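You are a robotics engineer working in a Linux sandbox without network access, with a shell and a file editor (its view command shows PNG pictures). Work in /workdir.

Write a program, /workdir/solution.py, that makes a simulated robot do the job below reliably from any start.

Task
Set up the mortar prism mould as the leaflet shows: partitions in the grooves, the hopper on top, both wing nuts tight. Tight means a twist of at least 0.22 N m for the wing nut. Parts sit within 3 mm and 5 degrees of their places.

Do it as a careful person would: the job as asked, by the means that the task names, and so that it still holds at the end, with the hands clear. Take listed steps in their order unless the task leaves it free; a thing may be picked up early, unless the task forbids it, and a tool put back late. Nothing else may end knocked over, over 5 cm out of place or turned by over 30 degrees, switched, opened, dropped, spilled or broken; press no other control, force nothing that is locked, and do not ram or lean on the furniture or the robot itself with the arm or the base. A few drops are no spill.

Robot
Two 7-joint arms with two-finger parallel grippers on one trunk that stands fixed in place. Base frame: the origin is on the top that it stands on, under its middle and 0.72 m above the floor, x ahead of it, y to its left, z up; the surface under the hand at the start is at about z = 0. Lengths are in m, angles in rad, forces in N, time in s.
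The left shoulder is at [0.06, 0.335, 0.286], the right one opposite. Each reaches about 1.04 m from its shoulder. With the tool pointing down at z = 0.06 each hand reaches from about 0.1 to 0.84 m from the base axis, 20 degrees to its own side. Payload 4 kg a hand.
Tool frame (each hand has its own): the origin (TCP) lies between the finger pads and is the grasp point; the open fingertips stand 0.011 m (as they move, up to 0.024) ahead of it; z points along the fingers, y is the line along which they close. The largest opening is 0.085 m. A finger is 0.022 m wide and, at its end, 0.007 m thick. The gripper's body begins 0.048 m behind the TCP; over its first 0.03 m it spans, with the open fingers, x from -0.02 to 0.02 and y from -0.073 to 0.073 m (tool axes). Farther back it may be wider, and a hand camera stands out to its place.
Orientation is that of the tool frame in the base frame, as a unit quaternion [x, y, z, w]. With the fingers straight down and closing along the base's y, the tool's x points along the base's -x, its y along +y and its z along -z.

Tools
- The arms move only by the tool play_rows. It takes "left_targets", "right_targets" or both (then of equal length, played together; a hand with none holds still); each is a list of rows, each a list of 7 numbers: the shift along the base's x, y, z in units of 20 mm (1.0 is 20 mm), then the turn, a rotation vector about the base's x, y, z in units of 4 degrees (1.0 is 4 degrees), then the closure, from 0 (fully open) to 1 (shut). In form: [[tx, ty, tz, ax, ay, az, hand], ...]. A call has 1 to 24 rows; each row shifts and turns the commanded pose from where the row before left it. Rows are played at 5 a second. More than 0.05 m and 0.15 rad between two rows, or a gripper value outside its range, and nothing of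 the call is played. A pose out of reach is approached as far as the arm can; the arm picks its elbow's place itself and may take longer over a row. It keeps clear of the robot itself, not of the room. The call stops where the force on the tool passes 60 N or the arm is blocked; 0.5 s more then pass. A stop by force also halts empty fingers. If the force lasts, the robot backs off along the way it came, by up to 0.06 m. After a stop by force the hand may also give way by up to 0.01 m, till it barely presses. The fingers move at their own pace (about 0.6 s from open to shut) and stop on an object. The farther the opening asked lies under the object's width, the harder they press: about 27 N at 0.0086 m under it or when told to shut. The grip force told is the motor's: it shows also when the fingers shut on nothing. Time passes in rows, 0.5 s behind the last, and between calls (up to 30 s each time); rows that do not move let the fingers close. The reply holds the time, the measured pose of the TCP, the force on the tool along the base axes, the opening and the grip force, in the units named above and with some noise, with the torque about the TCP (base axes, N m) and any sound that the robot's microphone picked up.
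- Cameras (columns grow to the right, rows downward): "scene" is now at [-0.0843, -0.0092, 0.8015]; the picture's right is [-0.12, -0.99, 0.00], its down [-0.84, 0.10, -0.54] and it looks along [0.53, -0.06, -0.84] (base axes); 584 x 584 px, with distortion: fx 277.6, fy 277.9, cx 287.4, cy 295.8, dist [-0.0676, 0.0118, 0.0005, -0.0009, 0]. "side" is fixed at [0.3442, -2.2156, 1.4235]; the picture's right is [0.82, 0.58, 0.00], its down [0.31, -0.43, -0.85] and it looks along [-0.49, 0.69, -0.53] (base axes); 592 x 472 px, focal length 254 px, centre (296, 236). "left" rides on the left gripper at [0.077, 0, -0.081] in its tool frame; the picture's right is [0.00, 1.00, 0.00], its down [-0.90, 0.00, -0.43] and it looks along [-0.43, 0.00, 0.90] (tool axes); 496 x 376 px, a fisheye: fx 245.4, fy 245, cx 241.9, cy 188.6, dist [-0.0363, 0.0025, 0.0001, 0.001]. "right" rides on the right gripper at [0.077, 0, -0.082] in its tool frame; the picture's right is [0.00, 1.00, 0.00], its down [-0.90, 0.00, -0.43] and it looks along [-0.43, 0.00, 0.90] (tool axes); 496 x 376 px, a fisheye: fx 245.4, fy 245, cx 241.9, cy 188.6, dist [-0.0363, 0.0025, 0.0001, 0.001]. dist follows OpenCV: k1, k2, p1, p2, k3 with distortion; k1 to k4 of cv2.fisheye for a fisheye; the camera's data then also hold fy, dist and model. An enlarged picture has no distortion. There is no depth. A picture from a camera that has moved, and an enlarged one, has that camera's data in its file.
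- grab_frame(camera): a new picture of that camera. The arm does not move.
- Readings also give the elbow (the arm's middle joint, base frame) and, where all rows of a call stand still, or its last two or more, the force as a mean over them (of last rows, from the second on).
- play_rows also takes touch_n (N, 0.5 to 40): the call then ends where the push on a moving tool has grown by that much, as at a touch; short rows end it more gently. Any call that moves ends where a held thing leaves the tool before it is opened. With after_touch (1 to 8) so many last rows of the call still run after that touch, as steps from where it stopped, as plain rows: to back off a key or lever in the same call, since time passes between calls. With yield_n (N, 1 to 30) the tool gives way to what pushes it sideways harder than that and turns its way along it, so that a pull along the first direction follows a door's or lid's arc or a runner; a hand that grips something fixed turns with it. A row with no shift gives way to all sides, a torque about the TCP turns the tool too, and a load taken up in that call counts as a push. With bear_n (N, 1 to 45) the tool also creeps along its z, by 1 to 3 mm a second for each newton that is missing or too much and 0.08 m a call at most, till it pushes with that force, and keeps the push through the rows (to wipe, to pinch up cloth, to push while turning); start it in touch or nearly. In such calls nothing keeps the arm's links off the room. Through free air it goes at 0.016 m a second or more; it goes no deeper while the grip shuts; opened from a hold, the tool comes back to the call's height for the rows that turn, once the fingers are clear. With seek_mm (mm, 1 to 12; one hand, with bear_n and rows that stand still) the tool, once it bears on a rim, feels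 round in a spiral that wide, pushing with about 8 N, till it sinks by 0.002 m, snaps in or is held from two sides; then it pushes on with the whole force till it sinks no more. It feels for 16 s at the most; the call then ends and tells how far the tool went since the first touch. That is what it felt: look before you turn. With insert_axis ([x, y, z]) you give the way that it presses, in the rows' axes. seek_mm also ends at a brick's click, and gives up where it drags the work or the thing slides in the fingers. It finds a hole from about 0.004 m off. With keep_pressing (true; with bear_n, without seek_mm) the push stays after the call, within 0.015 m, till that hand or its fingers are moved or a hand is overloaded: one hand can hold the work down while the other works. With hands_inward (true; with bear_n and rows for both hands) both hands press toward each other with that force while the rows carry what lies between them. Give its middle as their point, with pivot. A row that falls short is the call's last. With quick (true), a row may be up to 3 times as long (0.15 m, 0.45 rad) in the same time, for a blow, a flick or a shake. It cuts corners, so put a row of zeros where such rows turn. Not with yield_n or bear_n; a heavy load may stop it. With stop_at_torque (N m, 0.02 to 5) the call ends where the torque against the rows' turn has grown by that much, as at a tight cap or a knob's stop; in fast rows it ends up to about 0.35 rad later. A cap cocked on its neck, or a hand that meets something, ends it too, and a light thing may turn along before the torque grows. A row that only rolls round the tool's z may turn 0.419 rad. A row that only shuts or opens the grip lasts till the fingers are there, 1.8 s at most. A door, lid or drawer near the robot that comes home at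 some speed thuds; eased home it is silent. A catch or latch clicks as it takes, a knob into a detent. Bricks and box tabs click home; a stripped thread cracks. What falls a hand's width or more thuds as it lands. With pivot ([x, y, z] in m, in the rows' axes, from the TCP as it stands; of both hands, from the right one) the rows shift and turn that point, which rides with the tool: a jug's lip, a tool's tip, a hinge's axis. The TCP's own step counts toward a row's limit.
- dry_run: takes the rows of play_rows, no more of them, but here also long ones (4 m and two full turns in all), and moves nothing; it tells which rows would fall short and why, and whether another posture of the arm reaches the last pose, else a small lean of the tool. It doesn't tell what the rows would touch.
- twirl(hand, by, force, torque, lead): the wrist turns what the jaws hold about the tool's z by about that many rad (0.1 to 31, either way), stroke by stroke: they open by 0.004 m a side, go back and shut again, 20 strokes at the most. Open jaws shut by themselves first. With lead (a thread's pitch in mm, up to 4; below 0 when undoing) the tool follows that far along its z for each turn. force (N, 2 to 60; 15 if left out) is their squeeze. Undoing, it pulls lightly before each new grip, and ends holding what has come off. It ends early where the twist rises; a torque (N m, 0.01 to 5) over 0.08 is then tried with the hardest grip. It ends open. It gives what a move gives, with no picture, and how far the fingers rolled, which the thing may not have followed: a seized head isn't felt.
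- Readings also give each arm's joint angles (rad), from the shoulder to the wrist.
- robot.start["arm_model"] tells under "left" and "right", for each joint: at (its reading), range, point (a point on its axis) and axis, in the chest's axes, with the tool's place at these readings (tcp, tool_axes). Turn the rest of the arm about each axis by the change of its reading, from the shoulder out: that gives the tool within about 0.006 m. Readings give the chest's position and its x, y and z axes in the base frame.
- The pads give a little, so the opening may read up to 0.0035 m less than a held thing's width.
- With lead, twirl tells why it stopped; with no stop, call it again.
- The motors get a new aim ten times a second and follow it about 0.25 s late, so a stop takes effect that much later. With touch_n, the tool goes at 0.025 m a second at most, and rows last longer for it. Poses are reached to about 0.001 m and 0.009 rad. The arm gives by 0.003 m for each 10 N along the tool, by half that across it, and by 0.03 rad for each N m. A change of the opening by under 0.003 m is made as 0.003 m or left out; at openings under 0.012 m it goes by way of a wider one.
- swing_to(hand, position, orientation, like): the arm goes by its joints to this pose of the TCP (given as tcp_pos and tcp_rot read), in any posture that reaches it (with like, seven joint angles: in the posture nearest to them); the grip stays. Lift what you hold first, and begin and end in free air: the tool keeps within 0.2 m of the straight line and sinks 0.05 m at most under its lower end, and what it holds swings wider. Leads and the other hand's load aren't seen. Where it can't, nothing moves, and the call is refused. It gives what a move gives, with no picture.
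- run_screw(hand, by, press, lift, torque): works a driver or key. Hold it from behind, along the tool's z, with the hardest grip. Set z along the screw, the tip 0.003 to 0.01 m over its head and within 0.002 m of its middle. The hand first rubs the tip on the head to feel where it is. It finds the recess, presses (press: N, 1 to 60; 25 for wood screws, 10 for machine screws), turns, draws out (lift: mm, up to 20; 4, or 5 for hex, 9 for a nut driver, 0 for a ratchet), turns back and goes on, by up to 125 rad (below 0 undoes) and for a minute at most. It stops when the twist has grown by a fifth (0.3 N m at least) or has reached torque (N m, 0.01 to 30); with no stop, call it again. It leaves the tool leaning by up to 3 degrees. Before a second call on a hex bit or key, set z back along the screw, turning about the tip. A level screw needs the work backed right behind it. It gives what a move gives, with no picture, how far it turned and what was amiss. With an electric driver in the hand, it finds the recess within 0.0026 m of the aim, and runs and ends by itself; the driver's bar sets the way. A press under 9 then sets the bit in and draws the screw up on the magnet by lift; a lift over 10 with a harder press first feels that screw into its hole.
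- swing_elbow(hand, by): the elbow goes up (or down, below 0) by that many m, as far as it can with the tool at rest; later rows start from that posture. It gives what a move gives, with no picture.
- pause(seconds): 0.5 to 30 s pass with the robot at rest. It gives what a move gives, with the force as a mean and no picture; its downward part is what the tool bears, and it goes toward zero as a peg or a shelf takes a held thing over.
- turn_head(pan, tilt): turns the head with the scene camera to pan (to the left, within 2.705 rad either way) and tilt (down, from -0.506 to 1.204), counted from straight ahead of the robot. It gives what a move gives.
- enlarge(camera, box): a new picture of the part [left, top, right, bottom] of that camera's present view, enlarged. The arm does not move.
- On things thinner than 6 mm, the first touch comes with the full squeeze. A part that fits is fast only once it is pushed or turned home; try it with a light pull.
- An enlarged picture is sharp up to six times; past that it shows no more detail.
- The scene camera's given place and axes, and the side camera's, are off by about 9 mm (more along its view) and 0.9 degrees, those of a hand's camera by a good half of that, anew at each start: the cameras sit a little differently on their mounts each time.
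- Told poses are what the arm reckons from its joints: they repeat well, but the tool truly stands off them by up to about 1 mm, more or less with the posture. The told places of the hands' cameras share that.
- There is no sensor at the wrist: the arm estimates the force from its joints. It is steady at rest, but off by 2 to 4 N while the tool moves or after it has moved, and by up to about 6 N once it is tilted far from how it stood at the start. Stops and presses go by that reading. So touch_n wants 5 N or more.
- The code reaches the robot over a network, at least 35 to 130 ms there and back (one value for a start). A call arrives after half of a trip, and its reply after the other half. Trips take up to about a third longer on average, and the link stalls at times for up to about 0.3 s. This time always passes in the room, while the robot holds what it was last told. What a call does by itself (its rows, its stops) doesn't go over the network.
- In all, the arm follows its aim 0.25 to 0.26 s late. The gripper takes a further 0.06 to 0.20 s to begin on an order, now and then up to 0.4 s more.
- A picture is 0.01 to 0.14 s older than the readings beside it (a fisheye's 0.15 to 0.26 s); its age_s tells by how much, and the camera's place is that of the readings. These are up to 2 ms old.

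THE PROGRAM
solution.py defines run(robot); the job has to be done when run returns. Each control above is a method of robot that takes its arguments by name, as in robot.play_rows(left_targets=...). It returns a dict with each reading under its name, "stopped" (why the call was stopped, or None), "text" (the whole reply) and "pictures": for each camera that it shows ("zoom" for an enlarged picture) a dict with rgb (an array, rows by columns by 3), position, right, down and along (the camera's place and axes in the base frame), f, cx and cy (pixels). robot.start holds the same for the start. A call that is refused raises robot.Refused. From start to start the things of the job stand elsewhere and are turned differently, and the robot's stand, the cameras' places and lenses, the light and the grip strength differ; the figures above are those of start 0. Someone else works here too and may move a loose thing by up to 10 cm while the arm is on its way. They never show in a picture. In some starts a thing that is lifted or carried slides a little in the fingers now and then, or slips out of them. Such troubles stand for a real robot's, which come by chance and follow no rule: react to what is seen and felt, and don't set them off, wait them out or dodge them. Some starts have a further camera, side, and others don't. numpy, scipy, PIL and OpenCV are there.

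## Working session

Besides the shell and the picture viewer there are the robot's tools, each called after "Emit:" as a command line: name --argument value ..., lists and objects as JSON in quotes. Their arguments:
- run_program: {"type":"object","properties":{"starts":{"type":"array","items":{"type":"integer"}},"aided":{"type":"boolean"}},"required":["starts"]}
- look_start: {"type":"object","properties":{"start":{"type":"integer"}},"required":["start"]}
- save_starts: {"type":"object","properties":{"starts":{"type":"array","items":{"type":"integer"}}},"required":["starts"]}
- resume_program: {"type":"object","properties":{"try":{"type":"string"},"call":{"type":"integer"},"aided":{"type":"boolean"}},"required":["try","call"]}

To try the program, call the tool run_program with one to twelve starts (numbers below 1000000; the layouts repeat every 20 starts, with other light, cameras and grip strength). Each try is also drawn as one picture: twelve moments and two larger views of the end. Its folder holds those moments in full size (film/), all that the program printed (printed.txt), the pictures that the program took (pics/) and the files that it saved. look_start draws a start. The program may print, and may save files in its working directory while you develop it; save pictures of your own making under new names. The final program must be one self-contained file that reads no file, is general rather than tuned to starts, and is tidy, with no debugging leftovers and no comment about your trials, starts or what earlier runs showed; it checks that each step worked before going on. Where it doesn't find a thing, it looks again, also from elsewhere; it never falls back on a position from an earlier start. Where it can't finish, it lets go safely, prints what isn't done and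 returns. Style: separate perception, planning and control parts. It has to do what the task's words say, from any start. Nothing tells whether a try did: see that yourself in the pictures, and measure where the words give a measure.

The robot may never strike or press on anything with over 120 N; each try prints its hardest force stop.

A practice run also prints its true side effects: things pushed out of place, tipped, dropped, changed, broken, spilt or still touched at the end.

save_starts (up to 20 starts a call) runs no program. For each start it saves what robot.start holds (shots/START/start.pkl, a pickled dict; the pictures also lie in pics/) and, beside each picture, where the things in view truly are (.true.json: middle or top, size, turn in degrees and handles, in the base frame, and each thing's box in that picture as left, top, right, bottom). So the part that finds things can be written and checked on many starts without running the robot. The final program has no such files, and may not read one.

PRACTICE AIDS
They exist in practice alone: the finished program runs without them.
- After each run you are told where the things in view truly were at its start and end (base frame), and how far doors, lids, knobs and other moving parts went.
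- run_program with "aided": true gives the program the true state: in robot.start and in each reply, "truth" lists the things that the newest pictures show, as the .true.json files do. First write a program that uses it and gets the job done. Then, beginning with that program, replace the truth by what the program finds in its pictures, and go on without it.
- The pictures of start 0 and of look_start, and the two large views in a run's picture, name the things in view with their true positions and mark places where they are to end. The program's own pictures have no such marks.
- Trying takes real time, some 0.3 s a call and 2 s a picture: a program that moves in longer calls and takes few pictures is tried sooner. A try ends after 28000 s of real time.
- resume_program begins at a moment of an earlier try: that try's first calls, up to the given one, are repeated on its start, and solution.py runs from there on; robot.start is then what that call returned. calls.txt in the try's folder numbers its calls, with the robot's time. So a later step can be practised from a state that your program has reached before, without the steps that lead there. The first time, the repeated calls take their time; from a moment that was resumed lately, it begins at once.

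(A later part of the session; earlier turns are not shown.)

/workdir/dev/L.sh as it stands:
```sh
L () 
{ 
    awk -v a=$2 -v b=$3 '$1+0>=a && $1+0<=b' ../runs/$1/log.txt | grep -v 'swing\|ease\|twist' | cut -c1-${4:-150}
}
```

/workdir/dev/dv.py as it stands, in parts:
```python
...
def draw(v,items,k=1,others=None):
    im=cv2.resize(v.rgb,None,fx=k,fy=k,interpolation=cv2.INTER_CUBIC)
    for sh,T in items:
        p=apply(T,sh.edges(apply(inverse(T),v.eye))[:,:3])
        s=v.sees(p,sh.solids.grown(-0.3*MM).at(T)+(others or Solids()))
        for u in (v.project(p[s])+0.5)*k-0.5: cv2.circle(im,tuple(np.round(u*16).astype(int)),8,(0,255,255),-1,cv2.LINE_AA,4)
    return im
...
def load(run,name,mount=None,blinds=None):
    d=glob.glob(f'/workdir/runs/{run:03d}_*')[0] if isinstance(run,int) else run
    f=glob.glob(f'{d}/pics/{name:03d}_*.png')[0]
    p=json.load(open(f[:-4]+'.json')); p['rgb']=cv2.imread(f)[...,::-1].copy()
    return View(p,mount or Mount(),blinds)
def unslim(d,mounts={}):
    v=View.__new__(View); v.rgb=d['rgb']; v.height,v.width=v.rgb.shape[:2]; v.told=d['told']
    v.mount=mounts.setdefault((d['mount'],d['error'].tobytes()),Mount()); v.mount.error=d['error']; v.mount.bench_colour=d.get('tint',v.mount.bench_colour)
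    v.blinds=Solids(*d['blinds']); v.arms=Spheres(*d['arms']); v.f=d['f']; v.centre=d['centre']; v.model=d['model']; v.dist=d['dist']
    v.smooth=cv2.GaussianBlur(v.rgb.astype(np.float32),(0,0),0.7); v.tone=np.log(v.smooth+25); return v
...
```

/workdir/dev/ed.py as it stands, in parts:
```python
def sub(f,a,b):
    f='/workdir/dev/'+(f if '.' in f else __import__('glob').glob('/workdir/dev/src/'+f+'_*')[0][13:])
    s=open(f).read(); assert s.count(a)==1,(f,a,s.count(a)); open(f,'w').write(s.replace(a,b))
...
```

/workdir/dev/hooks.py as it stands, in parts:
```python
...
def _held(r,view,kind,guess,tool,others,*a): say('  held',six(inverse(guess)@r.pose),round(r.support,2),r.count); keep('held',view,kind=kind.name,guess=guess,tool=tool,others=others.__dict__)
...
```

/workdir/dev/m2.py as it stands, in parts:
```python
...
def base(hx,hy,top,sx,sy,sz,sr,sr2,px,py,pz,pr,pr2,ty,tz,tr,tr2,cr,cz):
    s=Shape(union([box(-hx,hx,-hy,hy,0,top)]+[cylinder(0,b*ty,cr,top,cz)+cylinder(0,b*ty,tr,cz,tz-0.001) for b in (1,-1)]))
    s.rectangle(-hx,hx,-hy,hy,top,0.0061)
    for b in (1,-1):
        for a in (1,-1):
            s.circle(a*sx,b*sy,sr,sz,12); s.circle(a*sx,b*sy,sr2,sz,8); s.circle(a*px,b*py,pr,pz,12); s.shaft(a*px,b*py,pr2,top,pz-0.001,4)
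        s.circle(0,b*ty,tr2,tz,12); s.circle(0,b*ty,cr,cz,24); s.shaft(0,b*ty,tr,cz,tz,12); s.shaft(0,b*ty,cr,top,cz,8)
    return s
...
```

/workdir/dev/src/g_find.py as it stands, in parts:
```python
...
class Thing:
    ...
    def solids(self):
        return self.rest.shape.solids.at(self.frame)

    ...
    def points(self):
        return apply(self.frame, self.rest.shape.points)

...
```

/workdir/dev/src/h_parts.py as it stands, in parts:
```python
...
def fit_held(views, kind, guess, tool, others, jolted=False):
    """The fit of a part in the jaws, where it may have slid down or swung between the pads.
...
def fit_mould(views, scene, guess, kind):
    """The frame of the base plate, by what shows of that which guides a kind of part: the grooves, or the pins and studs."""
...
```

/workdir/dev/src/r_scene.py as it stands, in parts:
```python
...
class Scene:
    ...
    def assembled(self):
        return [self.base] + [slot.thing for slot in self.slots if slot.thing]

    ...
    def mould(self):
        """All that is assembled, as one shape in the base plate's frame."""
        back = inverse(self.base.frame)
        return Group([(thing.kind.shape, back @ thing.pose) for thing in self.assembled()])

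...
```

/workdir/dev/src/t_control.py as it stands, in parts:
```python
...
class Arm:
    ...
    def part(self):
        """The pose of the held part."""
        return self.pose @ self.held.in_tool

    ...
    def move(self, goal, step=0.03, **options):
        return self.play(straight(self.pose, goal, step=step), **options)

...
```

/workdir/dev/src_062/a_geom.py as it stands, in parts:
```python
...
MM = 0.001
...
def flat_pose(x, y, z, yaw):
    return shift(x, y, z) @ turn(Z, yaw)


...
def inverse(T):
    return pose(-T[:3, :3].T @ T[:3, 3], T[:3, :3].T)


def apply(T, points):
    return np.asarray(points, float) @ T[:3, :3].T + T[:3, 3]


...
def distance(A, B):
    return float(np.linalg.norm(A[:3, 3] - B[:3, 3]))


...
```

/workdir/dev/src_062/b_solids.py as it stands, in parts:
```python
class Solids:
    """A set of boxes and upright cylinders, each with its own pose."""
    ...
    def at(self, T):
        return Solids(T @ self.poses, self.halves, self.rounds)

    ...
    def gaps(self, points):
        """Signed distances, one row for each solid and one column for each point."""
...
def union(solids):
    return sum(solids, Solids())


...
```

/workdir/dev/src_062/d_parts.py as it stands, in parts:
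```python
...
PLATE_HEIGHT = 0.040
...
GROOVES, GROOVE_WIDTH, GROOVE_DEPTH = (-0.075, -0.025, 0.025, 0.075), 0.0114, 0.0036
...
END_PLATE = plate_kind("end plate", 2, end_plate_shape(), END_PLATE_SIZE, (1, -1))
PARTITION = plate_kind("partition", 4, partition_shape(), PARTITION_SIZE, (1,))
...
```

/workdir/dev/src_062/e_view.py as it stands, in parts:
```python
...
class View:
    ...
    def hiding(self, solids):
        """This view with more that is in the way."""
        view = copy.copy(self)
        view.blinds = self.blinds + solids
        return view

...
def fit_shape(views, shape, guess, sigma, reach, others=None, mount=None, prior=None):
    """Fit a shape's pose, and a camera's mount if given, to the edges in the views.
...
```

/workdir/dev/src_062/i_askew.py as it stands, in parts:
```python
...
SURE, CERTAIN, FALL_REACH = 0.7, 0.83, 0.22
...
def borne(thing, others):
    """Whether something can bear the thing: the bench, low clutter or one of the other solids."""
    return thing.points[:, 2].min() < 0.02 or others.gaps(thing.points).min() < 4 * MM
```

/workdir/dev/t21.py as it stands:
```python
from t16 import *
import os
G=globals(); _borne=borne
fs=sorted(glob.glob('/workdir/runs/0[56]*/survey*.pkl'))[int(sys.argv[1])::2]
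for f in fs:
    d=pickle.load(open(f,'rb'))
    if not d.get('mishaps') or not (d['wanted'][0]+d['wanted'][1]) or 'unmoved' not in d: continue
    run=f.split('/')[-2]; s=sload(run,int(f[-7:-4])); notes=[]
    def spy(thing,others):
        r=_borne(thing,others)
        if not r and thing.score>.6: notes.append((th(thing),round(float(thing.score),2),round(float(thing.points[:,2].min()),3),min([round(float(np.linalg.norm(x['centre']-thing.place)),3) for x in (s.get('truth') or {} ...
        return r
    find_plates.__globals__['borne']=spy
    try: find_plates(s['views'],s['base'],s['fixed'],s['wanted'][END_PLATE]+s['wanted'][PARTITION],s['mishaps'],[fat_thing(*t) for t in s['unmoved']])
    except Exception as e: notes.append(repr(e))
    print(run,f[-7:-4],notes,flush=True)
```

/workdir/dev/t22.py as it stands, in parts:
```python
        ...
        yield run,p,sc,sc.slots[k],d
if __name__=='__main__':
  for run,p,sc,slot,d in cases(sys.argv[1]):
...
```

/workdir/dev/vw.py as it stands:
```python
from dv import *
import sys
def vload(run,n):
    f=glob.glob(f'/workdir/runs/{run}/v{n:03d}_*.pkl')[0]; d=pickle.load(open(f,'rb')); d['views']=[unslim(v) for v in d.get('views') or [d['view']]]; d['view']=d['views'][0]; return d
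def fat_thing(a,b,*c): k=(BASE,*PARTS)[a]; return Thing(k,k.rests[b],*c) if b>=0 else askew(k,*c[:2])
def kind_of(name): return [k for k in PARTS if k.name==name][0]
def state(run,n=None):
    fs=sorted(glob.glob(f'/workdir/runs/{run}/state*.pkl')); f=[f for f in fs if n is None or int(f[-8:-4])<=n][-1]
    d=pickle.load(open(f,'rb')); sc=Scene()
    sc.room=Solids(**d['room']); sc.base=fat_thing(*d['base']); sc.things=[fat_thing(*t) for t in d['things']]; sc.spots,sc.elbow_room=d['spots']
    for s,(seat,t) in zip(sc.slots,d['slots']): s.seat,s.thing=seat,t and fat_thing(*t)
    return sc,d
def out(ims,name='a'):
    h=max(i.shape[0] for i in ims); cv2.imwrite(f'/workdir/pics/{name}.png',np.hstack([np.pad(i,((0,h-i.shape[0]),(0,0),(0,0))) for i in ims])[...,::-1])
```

```bash
cd /workdir/dev; export OMP_NUM_THREADS=1; grep -n ' p6[0-3] ' ../runs/064_start282/log.txt | cut -c1-150 | grep -v swing; grep 'TRUE\|SETBACK' ../runs/064_start282/log.txt | cut -c1-150 | tail -20; ls ../runs/064_start282 | grep -v pkl; python3 - <<'E'
from t16 import *
a=vload('064_start282',62)
v=a['view'].rgb
z=lambda r:cv2.resize(np.clip(r.astype(float)*1.3,0,255).astype(np.uint8),None,fx=4,fy=4,interpolation=cv2.INTER_CUBIC)
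out([v,z(v[350:460,195:305]),z(v[30:140,195:305])])
E
```

```text
91: 271 p60 424s   held [ 1.4  0.2  0.6 -0.3  0.1 -0.1] 0.85 272
92: 271 p60 424s   mould [0.5 0.2 1.3 0.2 0.2 0.2] 
93: 272 p60 429s    nosed [-1.5 -0.9 -1.   0.  -3.2 -0.3] [ 0.8 -2.1 -3.9] [-0.25, 0.19, 0.2]
94: 273 p60 434s    felt [-0.9  0.6 -8.6  0.3 -0.2  0.5] [ 0.6 -1.  -3.4] [-0.23, 0.18, 0.26]
95: 274 p61 434s      truth [([0.409, -0.089, 0.062], 90.0, 0)] [ 0.409  -0.0902  0.0643]
96: 279 p61 441s   lowered [-0.3  1.1  8.5  0.3 -0.2  0.5] [ 1.3 -1.7 -2.5]
97: 280 p61 442s    pushed [-0.4  1.4  1.1  0.5 -0.1  0.6] [ 1.  -1.   6.1]
98: 285 p62 448s   mould [0.3 0.1 1.3 0.2 0.1 0.3] 
99: 285 p62 448s   misfit partition [ 1.2508  0.8482 -1.1405] 1.0
100: 285 p62 448s   seated? partition 1.0 170
101: 285 p62 448s ----
102: 288 p62 453s   ease [ 0.2 -0.   0.1  2.   0.   1.2 -0.1]
104: 293 p63 463s  see hopper upright (0.3522 -0.3202 0.0002) -3 s0.97 was [ 0.5 -0.6  0.9  0.1 -0.1 -0.3]
105: 293 p63 463s PLAN right slot pitch0 roll-0 bite18 open72 c1.3
106: 298 p63 470s   grasp w=0.0560 34.7
 320 p67 497s SETBACK Lost('the sleeve is not where it was seen')
calls.txt
film
film.png
log.txt
pics
printed.txt
solution.py
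```

View /workdir/pics/a.png

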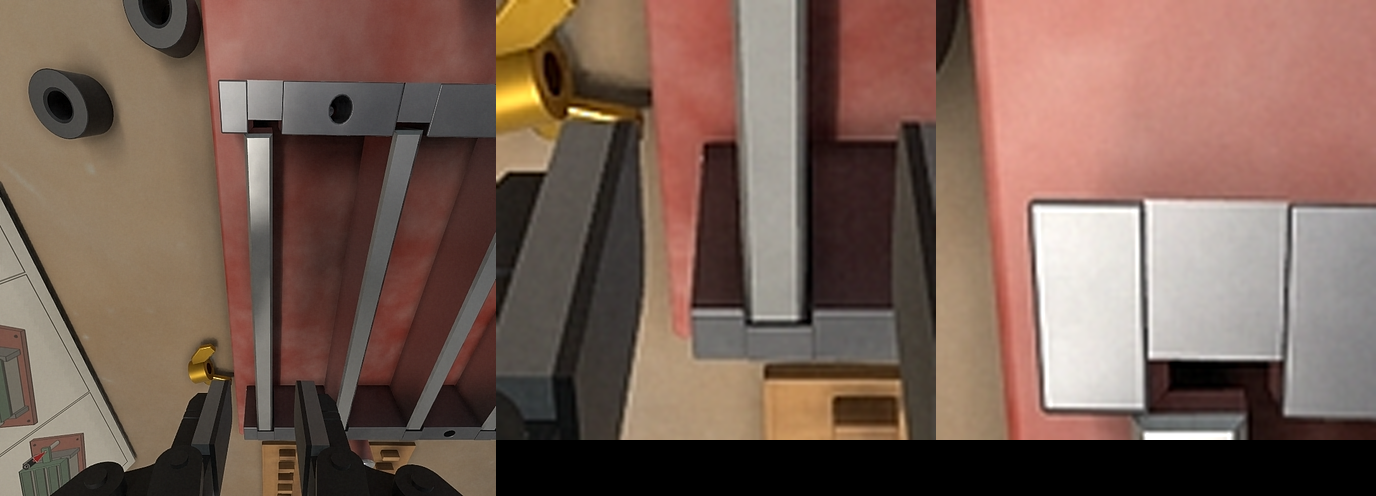

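```bash
cd /workdir/dev; export OMP_NUM_THREADS=1; source L.sh; L 065_start317 325 470 170 | grep -v 'misfit\|seated? end\|mould' | head -50; (timeout 560 python3 t22.py '062*' > /tmp/s62 &); sleep 200;  awk '{print $NF, $(NF-1), $0}' /tmp/s62 | sort -rn | head -8 | cut -c1-120; wc -l /tmp/s62; ls ../runs | cut -c1-3 | uniq -c | tail -12
```

```text
 327 p66 543s   held [-0.6  0.2  1.6 -0.1  0.   0.5] 0.95 185
 331 p68 545s   held [-1.2 -0.3 -1.1 -0.3  0.   0. ] 0.98 182
 332 p68 550s    nosed [-1.1 -1.2 -0.7 -0.1 -3.7  0.1] [ 0.9  4.  -5.2] [0.13, 0.21, -0.27]
 333 p68 555s    felt [-0.5  1.5 -8.2  0.4  0.  -0.2] [-1.5  3.4 -4.8] [0.25, -0.13, -0.05]
 334 p69 555s      truth [([0.306, -0.042, 0.063], 89.0, 1)] [ 0.3064 -0.0425  0.0635]
 337 p69 559s   lowered [ 0.7  0.5 18.4  0.3 -0.  -0.2] [-0.4  3.8 -9.1]
 340 p71 560s   held [ 0.1 -0.  -2.  -0.6  1.   0. ] 0.91 196
 340 p71 560s    stuck [ 0.8  0.5 16.4 -0.3  1.  -0.1]
 342 p71 562s    pushed [ 0.8  0.4 15.9 -0.3  0.3 -0.1] [ 0.1  3.8 -8.6]
 347 p72 567s   seated? partition 0.99 233
 347 p72 567s SETBACK Lost('the partition does not sit right')
 405 p88 648s   seated? partition 0.61 402
 405 p88 648s   seated? partition 0.26 262
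 405 p88 648s   seated? partition 0.31 264
 405 p88 648s survey partition upright (0.5094 0.2832 0.0190) -79 s0.90; partition upright (0.4184 0.4289 0.0190) -30 s0.78; partition upright (0.3082 -0.0514 0.0460) -91
 405 p88 648s   TRUE partition plate [0.307, -0.041, 0.049] 89.0 1 ('upright', array([  1., -10.,  -3.]))
 405 p88 648s   TRUE grooved end plate [0.334, 0.046, 0.032] 90.0 1 ('upright', array([-0., -2., -0.]))
 405 p88 648s   TRUE grooved end plate [0.334, -0.131, 0.033] -90.0 6 ('upright', array([-2.,  1., -1.]))
 405 p88 648s ----
 415 p90 678s  see partition upright (0.3071 -0.0407 0.0489) -91 s0.94 was [-10.7  -1.1   3.   -4.4   0.1   0.2]
 415 p90 678s PLAN right slot pitch0 roll-0 bite20 open26 c1.2
 420 p90 686s   grasp w=0.0100 31.4
 427 p92 690s   held [-0.3 -0.  -0.2 -0.3  0.   0.5] 0.95 183
 431 p94 692s   held [ 0.1 -0.2  0.6 -0.4  0.   0.1] 0.96 183
 432 p94 698s    nosed [-2.8 -0.4 -1.6  0.2 -3.4  0.4] [-1.   0.8 -6.1] [0.39, -0.08, -0.13]
 433 p94 703s    felt [-0.2  0.2 -8.4 -0.2  0.  -0.1] [ 1.  -1.6 -5.2] [0.07, -0.06, -0.11]
 434 p95 703s      truth [([0.308, -0.041, 0.064], 89.0, 0)] [ 0.3081 -0.0418  0.0639]
 435 p95 705s   lowered [-0.4 -0.1  0.4 -0.2  0.  -0.1] [ 0.3  0.  -6.4]
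 436 p95 706s    pushed [-0.2 -0.2  0.1 -0.2  0.1 -0.1] [-1.6 -1.8  6.4]
 441 p96 710s   seated? partition 1.0 199
 441 p96 710s ----
 454 p98 731s  see partition upright (0.5089 0.2832 0.0194) -79 s0.83 was [-0.2 -0.5  0.4 -0.1  0.2  0.2]
 454 p98 731s PLAN left slot pitch0 roll3 bite20 open26 c2.0
 459 p98 738s   grasp w=0.0100 31.6
 467 p100 746s   held [-0.  -0.5  1.2 -0.4  0.  -0.1] 0.92 253
6.2 5.2 062_start150 64 0.98 [-5.2  0.6] [-0.2 -6.2] 5.2 6.2
1.0 1.0 062_start140 62 0.97 [-0.3  1. ] [-1.   0.7] 1.0 1.0
1.0 0.9 062_start151 103 0.99 [0.8 0.9] [-1.   0.9] 0.9 1.0
0.9 0.9 062_start156 58 0.99 [0.7 0.9] [-0.9  0. ] 0.9 0.9
0.9 0.9 062_start149 99 1.00 [0.9 0.8] [-0.9  0.5] 0.9 0.9
0.8 1.2 062_start149 117 0.94 [1.2 0.7] [-0.8  0.3] 1.2 0.8
0.8 1.0 062_start149 107 1.00 [1.  0.7] [-0.8  0.2] 1.0 0.8
0.8 0.7 062_start158 130 1.00 [0.7 0.2] [-0.8  0.2] 0.7 0.8
49 /tmp/s62
      6 050
      2 051
      3 052
      3 053
     12 054
     12 055
      6 060
     12 061
     12 062
      1 063
     12 064
     12 065
```

```bash
cd /workdir/dev; cat src/t_control.py; grep -n ' p6[1-4] ' ../runs/062_start150/log.txt | cut -c1-150 | grep -v swing
```

```text
# ======================================================================
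# Control: one arm with its gripper and camera
# ======================================================================

STRETCH = 9


class Setback(Exception):
    """A step did not go as planned."""


class Refused(Setback):
    """The robot refuses a call."""


class Blocked(Setback):
    """An arm finds no clear way."""


class Lost(Setback):
    """A part is not where it was thought to be."""


class Jammed(Lost):
    """The jaws cannot get round a part, or it does not come free."""


class Link:
    """The connection to the robot, with its newest readings."""

    def __init__(self, robot):
        self.robot, self.readings = robot, dict(robot.start)

    def call(self, name, **arguments):
        try:
            reply = getattr(self.robot, name)(**arguments)
        except self.robot.Refused as refusal:
            raise Refused(f"{name} was refused: {refusal}") from None
        self.readings.update(reply)
        return reply


class Held:
    """A part in the jaws: its pose in the tool frame, and the least opening that still holds it."""

    def __init__(self, kind, grip, in_tool):
        self.kind, self.grip, self.in_tool = kind, grip, in_tool
        self.least = 0.6 * THICKNESS.get(kind, grip.width) - 2 * MM


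class Arm:
    def __init__(self, link, side):
        self.link, self.side = link, side
        start = link.robot.start
        chest = pose(start["chest position"], np.array(start["chest axes"]).T)
        self.kinematics = Kinematics(start["arm_model"][side], chest)
        self.mount = Mount()
        self.lens = View(start["pictures"][side], Mount())
        self.lens_in_tool = inverse(self.pose) @ self.lens.told
        self.closure = 1 - min(self.opening / FULL_OPENING, 1)
        self.held, self.other, self.parked_body, self.base_frame = None, None, None, None

    def reading(self, name):
        return self.link.readings[f"{self.side}_{name}"]

    @property
    def pose(self):
        return pose(self.reading("tcp_pos"), Rotation.from_quat(self.reading("tcp_rot")).as_matrix())

    @property
    def joints(self):
        return np.array(self.reading("joint angles"))

    @property
    def opening(self):
        return float(np.clip(self.reading("opening"), 0, FULL_OPENING))

    @property
    def force(self):
        return np.array(self.reading("ft_force"))

    @property
    def twist(self):
        return self.reading("moment")[2]

    @property
    def part(self):
        """The pose of the held part."""
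        return self.pose @ self.held.in_tool

    def tool_for(self, part):
        """The tool pose that brings the held part to that pose."""
        return part @ inverse(self.held.in_tool)

    def rows_to(self, poses):
        rows, last = [], self.pose
        for T in poses:
            rows.append([*(T[:3, 3] - last[:3, 3]) / 0.02, *rotation_between(last, T) / (4 * DEG), self.closure])
            last = T
        return [[float(v) for v in row] for row in rows]

    def order(self, name, **arguments):
        """One call that moves this arm. Returns why it stopped early, if it did."""
        stopped = self.link.call(name, **arguments)["stopped"]
        for arm in (self, self.other):
            if arm.held and arm.opening < arm.held.least:
                name, arm.held = arm.held.kind.name, None
                raise Lost(f"the {name} slipped out of the jaws")
        return stopped

    def play(self, poses, **options):
        """Lead the tool through the poses. A held part that only shifts in the jaws does not end the move."""
        jolts = 0
        while poses:
            poses = straight(self.pose, poses[0], step=0.048, turn_step=0.145) + poses[1:]
            part, poses = poses[:24], poses[24:]
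            stopped = self.order("play_rows", **{f"{self.side}_targets": self.rows_to(part)}, **options)
            if stopped and "left the tool" in stopped and jolts < 5:
                reached = np.argmin([distance(T, self.pose) + 0.1 * angle_between(T, self.pose) for T in part])
                poses, jolts = part[reached:] + poses, jolts + 1
            elif stopped:
                return stopped
        return None

    def set_opening(self, opening):
        self.closure = float(np.clip(1 - opening / FULL_OPENING, 0, 1))
        self.rest(1)

    def rest(self, rows=2, **options):
        still = [[0.0] * 6 + [self.closure]] * rows
        return self.order("play_rows", **{f"{self.side}_targets": still}, **options)

    def move(self, goal, step=0.03, **options):
        return self.play(straight(self.pose, goal, step=step), **options)

    def roll(self, angle, step=0.27, **options):
        """Turn the tool clockwise about the vertical. The place that it is aimed at stays, even if it is pushed aside."""
        angles, start = np.linspace(0, angle, int(np.ceil(abs(angle) / step)) + 1)[1:], self.pose
        return self.play([pose(start[:3, 3], turn(Z, -a)[:3, :3] @ start[:3, :3]) for a in angles], **options)

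    def free_elbow(self):
        """Raise the elbow if it has wandered to the trunk, as it does when the tool rolls far. Returns whether it rose."""
        x, y, z = self.reading("elbow")
        if np.hypot(x, y) < 0.16:
            self.order("swing_elbow", hand=self.side, by=0.3)
            say('   elbow',(x,y,z),self.reading('elbow'))
        return self.reading("elbow")[2] > z + 0.01

    def travel(self, poses, still_clear):
        """Play the poses stretch by stretch, as long as the rest is clear from the posture that the arm has come to."""
        for i in range(0, len(poses), STRETCH):
            if i and not still_clear(poses[i:]):
                return False
            stopped = self.play(poses[i:i + STRETCH])
            if stopped:
                raise Setback(f"the {self.side} arm was stopped: {stopped}")
        return True

    def swing(self, T, joints):
        stopped = self.order("swing_to", hand=self.side, position=T[:3, 3].tolist(), like=joints.tolist(),
                             orientation=Rotation.from_matrix(T[:3, :3]).as_quat().tolist())
        if stopped and "left the tool" not in stopped:
            raise Setback(f"the {self.side} arm was stopped: {stopped}")
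        return not stopped

    def links(self):
        """The arm from its foot to its wrist, as spheres."""
        centres, radii, _ = link_spheres(self.kinematics, self.joints[None])
        x, y, z = self.kinematics.shoulder
        return Spheres(centres[0], radii) + Spheres(lattice([x], [y], np.linspace(0.03, z, 7)), 0.05)

    def hand(self):
        """The hand and what it holds, as spheres in the tool frame."""
        load = self.held.kind.spheres.at(self.held.in_tool) if self.held else Spheres()
        return gripper_spheres(round(self.opening, 3)) + load

    def body(self):
        return self.links() + self.hand().at(self.pose)

    def view(self, picture):
        return View(picture, self.mount, gripper_solids(self.opening).at(self.pose), self.links() + self.other.body())

    def look_around(self):
        """A whole picture from the hand's camera."""
        return self.view(self.link.call("grab_frame", camera=self.side)["pictures"][self.side])

    def look(self, points, margin=8):
        """An enlarged picture of the points from the hand's camera."""
        pixels = self.lens.project(points, self.pose @ self.lens_in_tool @ self.mount.error)
        size = np.array([self.lens.width, self.lens.height])
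        pixels = np.clip(pixels, 0, size)
        low, high = pixels.min(axis=0) - margin, pixels.max(axis=0) + margin
        half = np.clip((high - low).max() / 2, 42, 170)
        middle = np.clip((low + high) / 2, half, size - half)
        frame = [int(v) for v in (*(middle - half), *(middle + half))]
        picture = self.link.call("enlarge", camera=self.side, box=frame)["pictures"]["zoom"]
        return self.view(picture)
97: 277 p61 435s      truth [([0.412, -0.092, 0.064], -92.0, 1)] [ 0.4109 -0.0917  0.0642]
98: 279 p61 438s   lowered [ 1.2  0.8 15.6  0.1  0.3 -0.2] [-1.3 -4.  -3.7]
99: 282 p63 439s   held [-0.5  0.9 -0.5 -0.   0.2 -1.2] 0.75 186
100: 282 p63 439s    stuck [ 0.7  1.7 15.1  0.2  0.5 -1.4]
101: 283 p63 441s    pushed [ 1.   2.2  4.9  0.2  0.4 -1.7] [-2.  -5.  -5.7]
102: 288 p64 446s   mould [ 1.1 -0.8  0.4  0.2  0.1  0.1] 
103: 288 p64 446s   misfit partition [ 2.3841 -2.0325  5.1013] 2.1
104: 288 p64 446s   seated? partition 0.98 150
105: 288 p64 446s SETBACK Lost('the partition does not sit right')
```

```bash
cd /workdir/dev; python3 - <<'E'
import glob,re
import numpy as np
rows=[]
for f in sorted(glob.glob('../runs/06[1-5]*/log.txt')):
    L=open(f).read().split('\n')
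    for i,l in enumerate(L):
        if ' nosed ' in l:
            blk=L[i:i+14]
            g=lambda k:next((x for x in blk if k in x),'')
            n=lambda s:[[float(v) for v in re.findall(r'-?\d+\.?\d*',b)] for b in re.findall(r'\[([^\[\]]*)\]',s)]
            lo=n(g('lowered'))
            if not lo: continue
            rows.append((f.split('/')[2],l.split()[1],n(l),n(g(' felt ')),lo,n(g('pushed'))))
print(len(rows))
for r in rows:
    if r[4][0][2]>2.5: print(r[0][:3]+r[0][9:],r[1],'nosed',r[2][0][:2],r[2][2],'felt',r[3][0][:2],r[3][0][5],r[3][2],'low',r[4][0][2],'push',r[5] and r[5][0][2])
a=np.array([r[2][0] for r in rows]); print(a.mean(0).round(2),a.std(0).round(2))
a=np.array([r[3][0] for r in rows]); print(a.mean(0).round(2),a.std(0).round(2))
E
```

```text
181
061120 p109 nosed [-2.7, -0.1] [-0.18, -0.14, -0.05] felt [0.1, 0.3] 0.2 [-0.28, -0.02, -0.19] low 2.6 push []
061120 p116 nosed [-2.7, 0.0] [0.11, 0.05, -0.17] felt [-0.0, 0.3] 0.3 [-0.15, -0.1, -0.19] low 6.8 push []
061123 p63 nosed [-0.7, -0.9] [-0.16, 0.21, 0.12] felt [-0.5, 0.5] 0.0 [0.29, 0.21, 0.15] low 13.8 push []
061123 p105 nosed [-2.7, -0.1] [0.17, 0.03, -0.14] felt [0.6, 0.8] 0.1 [0.13, 0.08, -0.08] low 3.4 push []
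061129 p50 nosed [-1.8, -0.8] [-0.06, -0.27, -0.09] felt [-0.3, 0.4] -0.1 [-0.13, -0.04, 0.08] low 2.8 push []
062140 p42 nosed [-2.4, -0.1] [0.13, -0.04, -0.1] felt [-0.4, -0.4] -0.2 [-0.15, -0.06, 0.1] low 2.7 push 2.7
062140 p58 nosed [-1.6, -0.4] [0.0, -0.06, -0.04] felt [-0.5, -0.1] -0.2 [0.07, -0.06, 0.08] low 18.7 push 17.9
062140 p92 nosed [-1.2, -0.3] [0.07, -0.19, 0.06] felt [-1.0, 0.1] 0.1 [-0.06, -0.01, 0.06] low 12.2 push 2.4
062141 p74 nosed [-2.3, -0.1] [-0.1, 0.25, -0.04] felt [-0.9, 1.0] 0.3 [-0.15, 0.14, -0.12] low 4.3 push 4.3
062149 p115 nosed [-2.3, -0.1] [-0.5, 0.29, -0.06] felt [0.3, -0.0] 0.1 [-0.39, 0.13, -0.11] low 3.1 push 2.9
062150 p60 nosed [-1.3, -1.0] [-0.09, -0.27, -0.1] felt [-0.3, 0.7] -0.1 [0.0, -0.11, -0.1] low 15.6 push 4.9
062151 p125 nosed [-2.8, -0.5] [0.26, -0.18, 0.0] felt [-0.5, 0.7] 0.3 [-0.02, 0.18, -0.08] low 18.5 push []
062151 p138 nosed [-0.8, -0.2] [0.04, -0.06, -0.11] felt [-1.1, 0.1] 0.2 [-0.04, -0.07, 0.0] low 2.9 push 2.4
064282 p60 nosed [-1.5, -0.9] [-0.25, 0.19, 0.2] felt [-0.9, 0.6] 0.5 [-0.23, 0.18, 0.26] low 8.5 push 1.1
064285 p54 nosed [-2.8, -0.2] [-0.17, 0.22, -0.02] felt [0.1, 0.2] 0.0 [0.14, 0.02, -0.04] low 3.7 push 3.6
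064291 p103 nosed [-2.8, -0.1] [-0.29, -0.17, -0.05] felt [-0.2, -0.1] -0.0 [-0.24, -0.21, 0.13] low 3.8 push 3.6
065307 p80 nosed [-2.0, -0.8] [0.01, 0.33, -0.08] felt [-1.0, -0.3] 0.3 [0.07, 0.37, -0.04] low 5.8 push 5.6
065309 p143 nosed [-2.5, -1.2] [-0.14, -0.32, -0.12] felt [-0.5, 0.6] -0.1 [0.15, 0.2, -0.03] low 16.9 push []
065313 p35 nosed [-2.7, -0.0] [0.18, -0.04, 0.03] felt [-0.1, -0.2] 0.1 [-0.16, -0.18, 0.05] low 3.0 push 2.9
065316 p85 nosed [-0.1, -1.3] [-0.26, 0.07, -0.11] felt [-0.4, 0.3] -0.1 [-0.12, 0.18, -0.01] low 11.5 push 3.8
065317 p68 nosed [-1.1, -1.2] [0.13, 0.21, -0.27] felt [-0.5, 1.5] -0.2 [0.25, -0.13, -0.05] low 18.4 push 15.9
[-2.4  -0.3  -1.29 -0.05 -3.34 -0.  ] [0.47 0.39 0.4  0.18 0.2  0.19]
[-0.37  0.26 -8.63 -0.02  0.13  0.06] [0.43 0.35 0.48 0.19 0.21 0.18]
```

```bash
cd /workdir/dev; export OMP_NUM_THREADS=1; cat /tmp/b0 /tmp/b1 | grep -v '\[\]$' | grep -v start303 | cut -c1-260; wc -l /tmp/b0 /tmp/b1 | tail -1; pgrep -f t21.py; cat > t23.py <<'E'
from t16 import *
import re,os
def cases(pat):
    for f in sorted(glob.glob(f'/workdir/runs/{pat}/log.txt')):
        run=f.split('/')[-2]; L=open(f).read().split('\n')
        for i,l in enumerate(L):
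            if ' nosed ' not in l: continue
            n,p=int(l.split()[0]),int(l.split()[1][1:])
            lo=next((x for x in L[i:i+8] if 'lowered' in x),'[0 0 0]'); lo=float(re.findall(r'-?\d+\.?\d*',lo.split('[')[1])[2])
            sc,sd=state(run,n)
            d=pickle.load(open(f'/workdir/runs/{run}/v{p:03d}_held.pkl','rb')); d['views']=[unslim(v) for v in d['views']]
            k=int(np.argmin([np.abs(a[0]-d['views'][0].mount.error).sum() for a in sd['arms']]))
            yield run,p,sc,sd['arms'][k][1],d,lo,l
if __name__=='__main__':
  for run,p,sc,bf,d,lo,l in cases(sys.argv[1]):
    fit=fit_held(d['views'],PARTITION,d['guess'],d['tool'],Solids(**d['others'])); part=fit.pose
    views=[v.hiding(PARTITION.shape.solids.at(part)) for v in d['views']]
    frame=fit_mould(views,sc,bf,PARTITION); move=frame@inverse(sc.base.frame)
    slot=min(sc.steps[1],key=lambda s:distance(sc.seat(s),flat_pose(*part[:2,3],.032,0)))
    seat=move@sc.seat(slot); res=[]
    for plate in sorted((s.thing for s in sc.steps[0]),key=lambda t:np.linalg.norm(t.place-views[0].eye)):
        others=union(t.solids.at(move) for t in sc.assembled() if t is not plate)
        ft=fit_shape(views,END_PLATE.shape,move@plate.pose,[MM,MM,.3*MM,.01,.002,.005],.002,others)
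        g=apply(inverse(seat)@ft.pose,[(x,.0034,.02) for x in GROOVES]); g=g[np.abs(g[:,1]).argmin()]
        res+=[g[1]*1e3,abs(g[0])*1e3-83.6,ft.support]
    print(run,p,'slot%d'%sc.steps[1].index(slot),'far %.1f %.1f %.2f near %.1f %.1f %.2f'%tuple(res),'held %.2f'%fit.support,'low',lo,flush=True)
E
(timeout 560 python3 t23.py '06[23]*' > /tmp/a62 2>&1 &) ; timeout 560 python3 t23.py '06[45]*' > /tmp/a65 2>&1; sleep 5; cat /tmp/a62 /tmp/a65 | awk '$NF>5'; echo; cat /tmp/a62 /tmp/a65 | python3 -c "
import sys,numpy as np
R=[l.split() for l in sys.stdin if 'far' in l]
for s in range(4):
    a=np.array([[float(r[i]) for i in (4,5,8,9)] for r in R if r[2]=='slot%d'%s]); print(s,len(a),a.mean(0).round(2),a.std(0).round(2),abs(a).max(0))"
```

```text
  62 total
062_start140 58 slot2 far -0.0 -0.3 0.99 near 2.3 0.8 0.97 held 0.92 low 18.7
062_start140 92 slot3 far 0.1 -0.2 0.98 near 2.3 0.1 0.94 held 0.92 low 12.2
062_start150 60 slot3 far 0.0 -0.1 0.98 near -0.6 -0.1 0.77 held 0.65 low 15.6
062_start151 125 slot3 far -0.0 -0.2 0.94 near 0.3 -0.1 0.86 held 0.79 low 18.5
064_start282 60 slot3 far -0.3 0.2 1.00 near 0.4 -0.3 0.94 held 0.85 low 8.5
065_start307 80 slot3 far 0.4 -0.3 1.00 near 1.6 -0.2 0.96 held 0.85 low 5.8
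065_start309 143 slot1 far -0.5 0.1 0.97 near 0.6 -0.0 0.97 held 0.89 low 16.9
065_start316 85 slot3 far 0.0 0.2 0.96 near 1.5 -0.0 0.98 held 0.85 low 11.5
065_start317 68 slot1 far 0.7 -0.1 0.94 near -2.4 0.0 0.89 held 0.98 low 18.4

0 34 [-0.17 -0.14  0.24 -0.03] [0.14 0.26 0.31 0.43] [0.4 0.6 0.7 1.1]
1 36 [-0.05 -0.04  0.14  0.04] [0.34 0.2  0.64 0.33] [1.  0.5 2.4 1. ]
2 35 [0.08 0.01 0.23 0.31] [0.4  0.2  0.64 0.43] [2.  0.4 2.3 2. ]
3 35 [0.19 0.02 0.61 0.02] [0.35 0.24 0.71 0.36] [1.7 0.5 2.3 0.8]
```

```bash
cd /workdir/dev; export OMP_NUM_THREADS=1; python3 - <<'E'
from t23 import *
rows=[]
for pat,pp in (('064_start282',60),('065_start317',68),('065_start316',85)):
  for run,p,sc,bf,d,lo,l in cases(pat):
    if p!=pp: continue
    fit=fit_held(d['views'],PARTITION,d['guess'],d['tool'],Solids(**d['others'])); part=fit.pose
    views=[v.hiding(PARTITION.shape.solids.at(part)) for v in d['views']]
    frame=fit_mould(views,sc,bf,PARTITION)
    rows.append(np.vstack([draw(v,[(PARTITION.shape,part),(sc.mould(),frame)],1) for v in d['views']]))
out(rows)
E
```

```text
(no output)
```

View /workdir/pics/a.png

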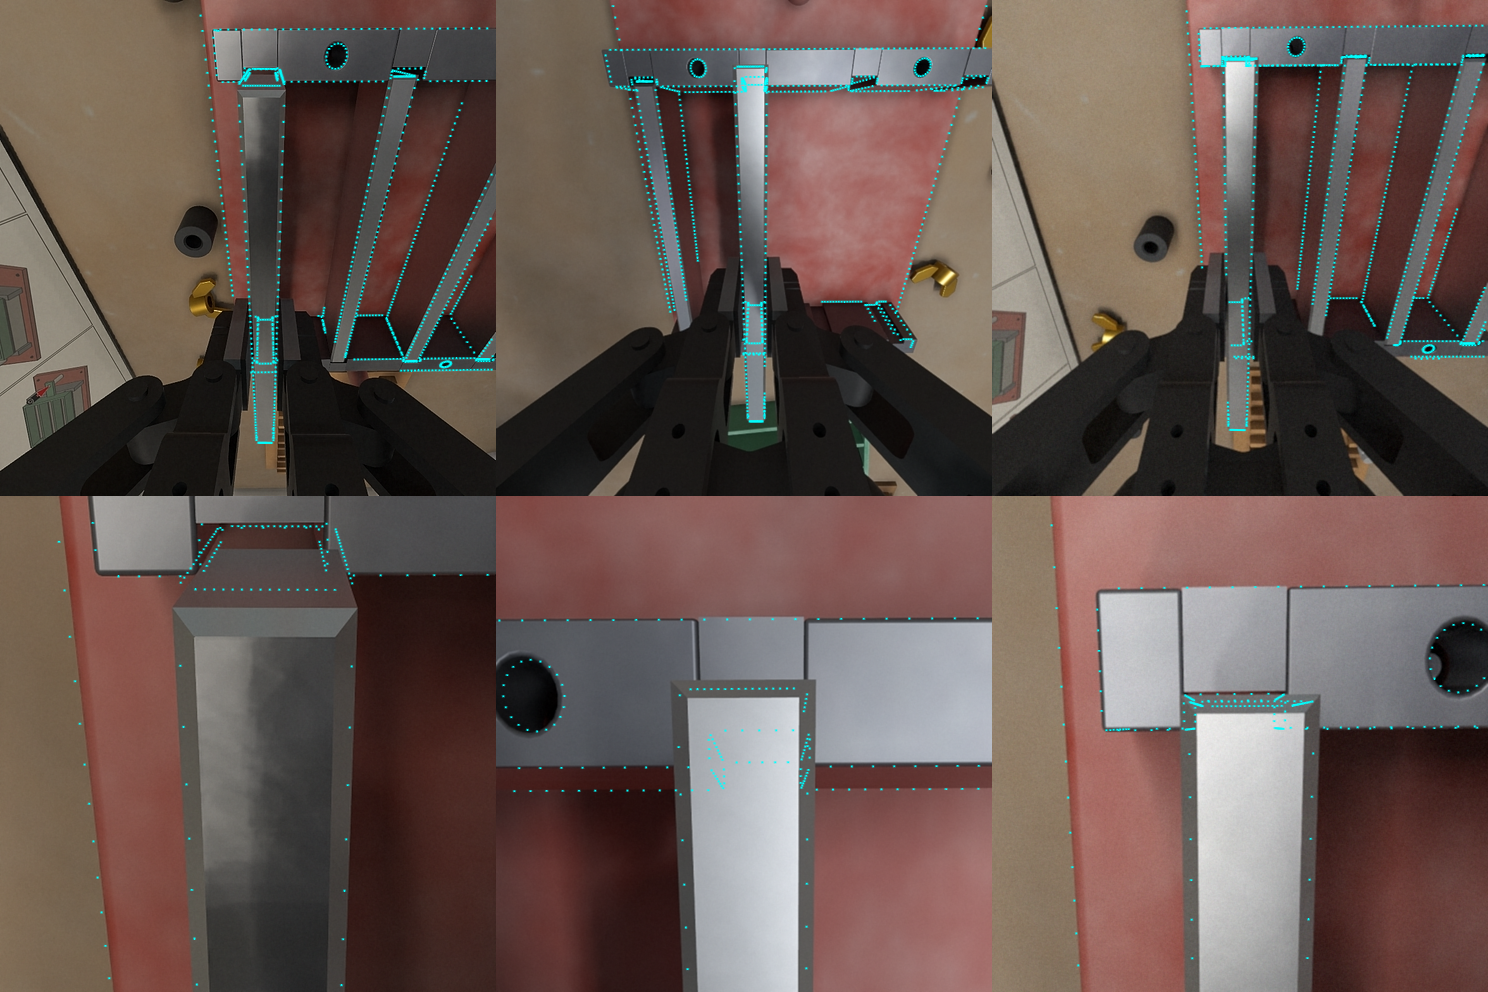

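```bash
cd /workdir/dev; export OMP_NUM_THREADS=1; python3 - <<'E'
from ed import *
sub('i','''    """Whether something can bear the thing: the bench, low clutter or one of the other solids."""
    return thing.points[:, 2].min() < 0.02 or others.gaps(thing.points).min() < 4 * MM''','''    """Whether something can bear the thing: the bench, low clutter, one of the other solids or, if it is sure, a plate that it hides."""
    highest = 0.02 + PLATE_HEIGHT * (thing.score > SURE)
    return thing.points[:, 2].min() < highest or others.gaps(thing.points).min() < 4 * MM''')
E
cat layouts.py inject.py stress2.py lim.py; sed -n 1,60p src/s_plan.py
```

```text
HOPPERS= {0: [0.473, -0.386], 1: [0.356, -0.428], 2: [0.352, -0.32], 3: [0.427, -0.37], 4: [0.319, -0.387], 5: [0.398, -0.375], 6: [0.264, -0.324], 7: [0.372, -0.408], 8: [0.38, -0.373], 9: [0.249, -0.144], 10: [0.284, -0.379], 11: [0.258, -0.172], 12: [0.308, -0.31], 13: [0.426, -0.358], 14: [0.318, -0.323], 15: [0.305, -0.388], 16: [0.277, -0.342], 17: [0.35, -0.35], 18: [0.274, -0.172], 19: [0.377, -0.183]}
def layout(robot):
    c=[x['centre'][:2] for x in robot.start['truth'] if 'hopper' in x['name']][0]
    return min(HOPPERS,key=lambda s:np.hypot(*np.subtract(HOPPERS[s],c)))
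INJECT={}; RNG=[np.random.default_rng(0)]
_travel=Arm.travel
def travel(self,poses,still_clear):
    k=self.held and self.held.kind.name
    if k and INJECT.get(k) and len(poses)>2:
        INJECT[k]-=1; n=RNG[0].integers(0,len(poses)+1)
        if n: _travel(self,poses[:n],still_clear)
        say('INJECT',k,n,len(poses),six(self.part)); held,self.held=self.held,None
        self.set_opening(self.opening+.008); self.rest(2); self.held=held; self.set_opening(0)
    return _travel(self,poses,still_clear)
Arm.travel=travel
_survey=Cell.survey
def survey(self):
    _survey(self)
    if 'truth' in self.link.robot.start and self.scene.mishaps:
        seen={}
        for k,x in sorted(NOW['truth'].items()):
            if k[0]>NOW['p']-14 and 'roller' not in x['name'] and 'leaflet' not in x['name']: seen[(x['name'],tuple(np.round(x['centre'],2)))]=x
        for x in seen.values():
            t=min([t for t in self.scene.things+self.scene.assembled()[1:] if t.kind.name in x['name']],key=lambda t:np.linalg.norm(t.place-x['centre']),default=None)
            e=t and (t.place-x['centre']+(0,0,.014*(t.kind is HOPPER)))*1e3
            if t is None or np.abs(e[:2]).max()>5 or abs(e[2])>5+8*(t.kind is NUT) or x.get('tilt') and 'plate' in x['name']: say('  TRUE',x['name'],x['centre'],x['yaw'],x.get('tilt'),t and (t.rest.name,e.round()))
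Cell.survey=survey

LIMIT=2300; WHEN={}
def _no_tighten(self): raise RuntimeError('all placed')
Job.tighten=_no_tighten
_travel2=Arm.travel
def travel2(self,poses,still_clear):
    k=self.held and self.held.kind.name
    if k in WHEN and len(poses)>2:
        WHEN[k]-=1
        if WHEN[k]<0: del WHEN[k]; INJECT[k]=1
    return _travel2(self,poses,still_clear)
Arm.travel=travel2
_run0=run
def run(robot):
    r=RNG[0]=np.random.default_rng(int(np.asarray(robot.start['pictures']['scene']['rgb']).sum()))
    top={'end plate':2,'partition':4,'hopper':1,'sleeve':4,'wing nut':5}
    for k in r.choice(list(top),2,replace=False,p=[.15,.35,.15,.15,.2]): WHEN[str(k)]=r.integers(0,top[k])
    say('WHEN',WHEN); _run0(robot)
LIMIT=2600


# ======================================================================
# Planning: picking and placing
# ======================================================================

APPROACH = 0.065
AMPLE_GAP, LEAST_GAP = 5 * MM, 1.5 * MM
CLUTTER_HEIGHT = 0.035
STROKE, NARROW_COST = np.pi, 4
MOST_LEAN, OFFER_TILT, HANDS_APART = 58 * DEG, 45 * DEG, 8 * MM


def backed(tool, by=APPROACH):
    return tool @ shift(0, 0, -by)


def lifted(T, by=APPROACH):
    return moved(T, by * Z)


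def stroke(tool):
    """The poses through which the tool turns a nut, with some to spare."""
    return [tool @ turn(Z, share * STROKE) for share in (0.55, 1.1)]


class Stance:
    """A tool pose at which to close or open the jaws, the opening that leaves the most room, and the way out."""

    def __init__(self, tool, opening, way, cost=0.0):
        self.tool, self.opening, self.way, self.cost = tool, opening, way, cost


def roll_cost(roll):
    return 3 * abs(roll) + 12 * roll ** 2


def find_stance(solids, part, grip, roll, way):
    """The stance for a grip on a part at that pose, reached along `way`; None if the hand has no room."""
    tool = part @ grip.rolled(roll)
    shut = gripper_spheres(grip.width)
    if tool[2, 2] > -0.6 or (carried(shut, [tool])[0, :, 2] - shut.radii).min() < 1.2 * MM:
        return None
    least = body_gap(solids, shut, [tool]).min()
    if least < LEAST_GAP:
        return None
    poses = [way(tool, by) for by in (0, 0.012, 0.03, APPROACH)]
    width, options = grip.width * np.cos(roll) + grip.bite * abs(np.sin(roll)), []
    for play in (0.008, 0.005, 0.0035, 0.0025):
        opening = round(width + 2 * play, 3)
        gap = body_gap(solids, gripper_spheres(opening), poses).min()
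        options.append((min(gap, least, 0.8 * play, AMPLE_GAP), opening))
        if gap > 0.8 * play:
            break
    gap, opening = max(options)
    return Stance(tool, opening, way, roll_cost(roll) + 4 * (1 - gap / AMPLE_GAP)) if gap >= LEAST_GAP else None


class Transfer:
    """One arm takes a thing in a grip, and sets it into a slot or lays it down as `result`.
```

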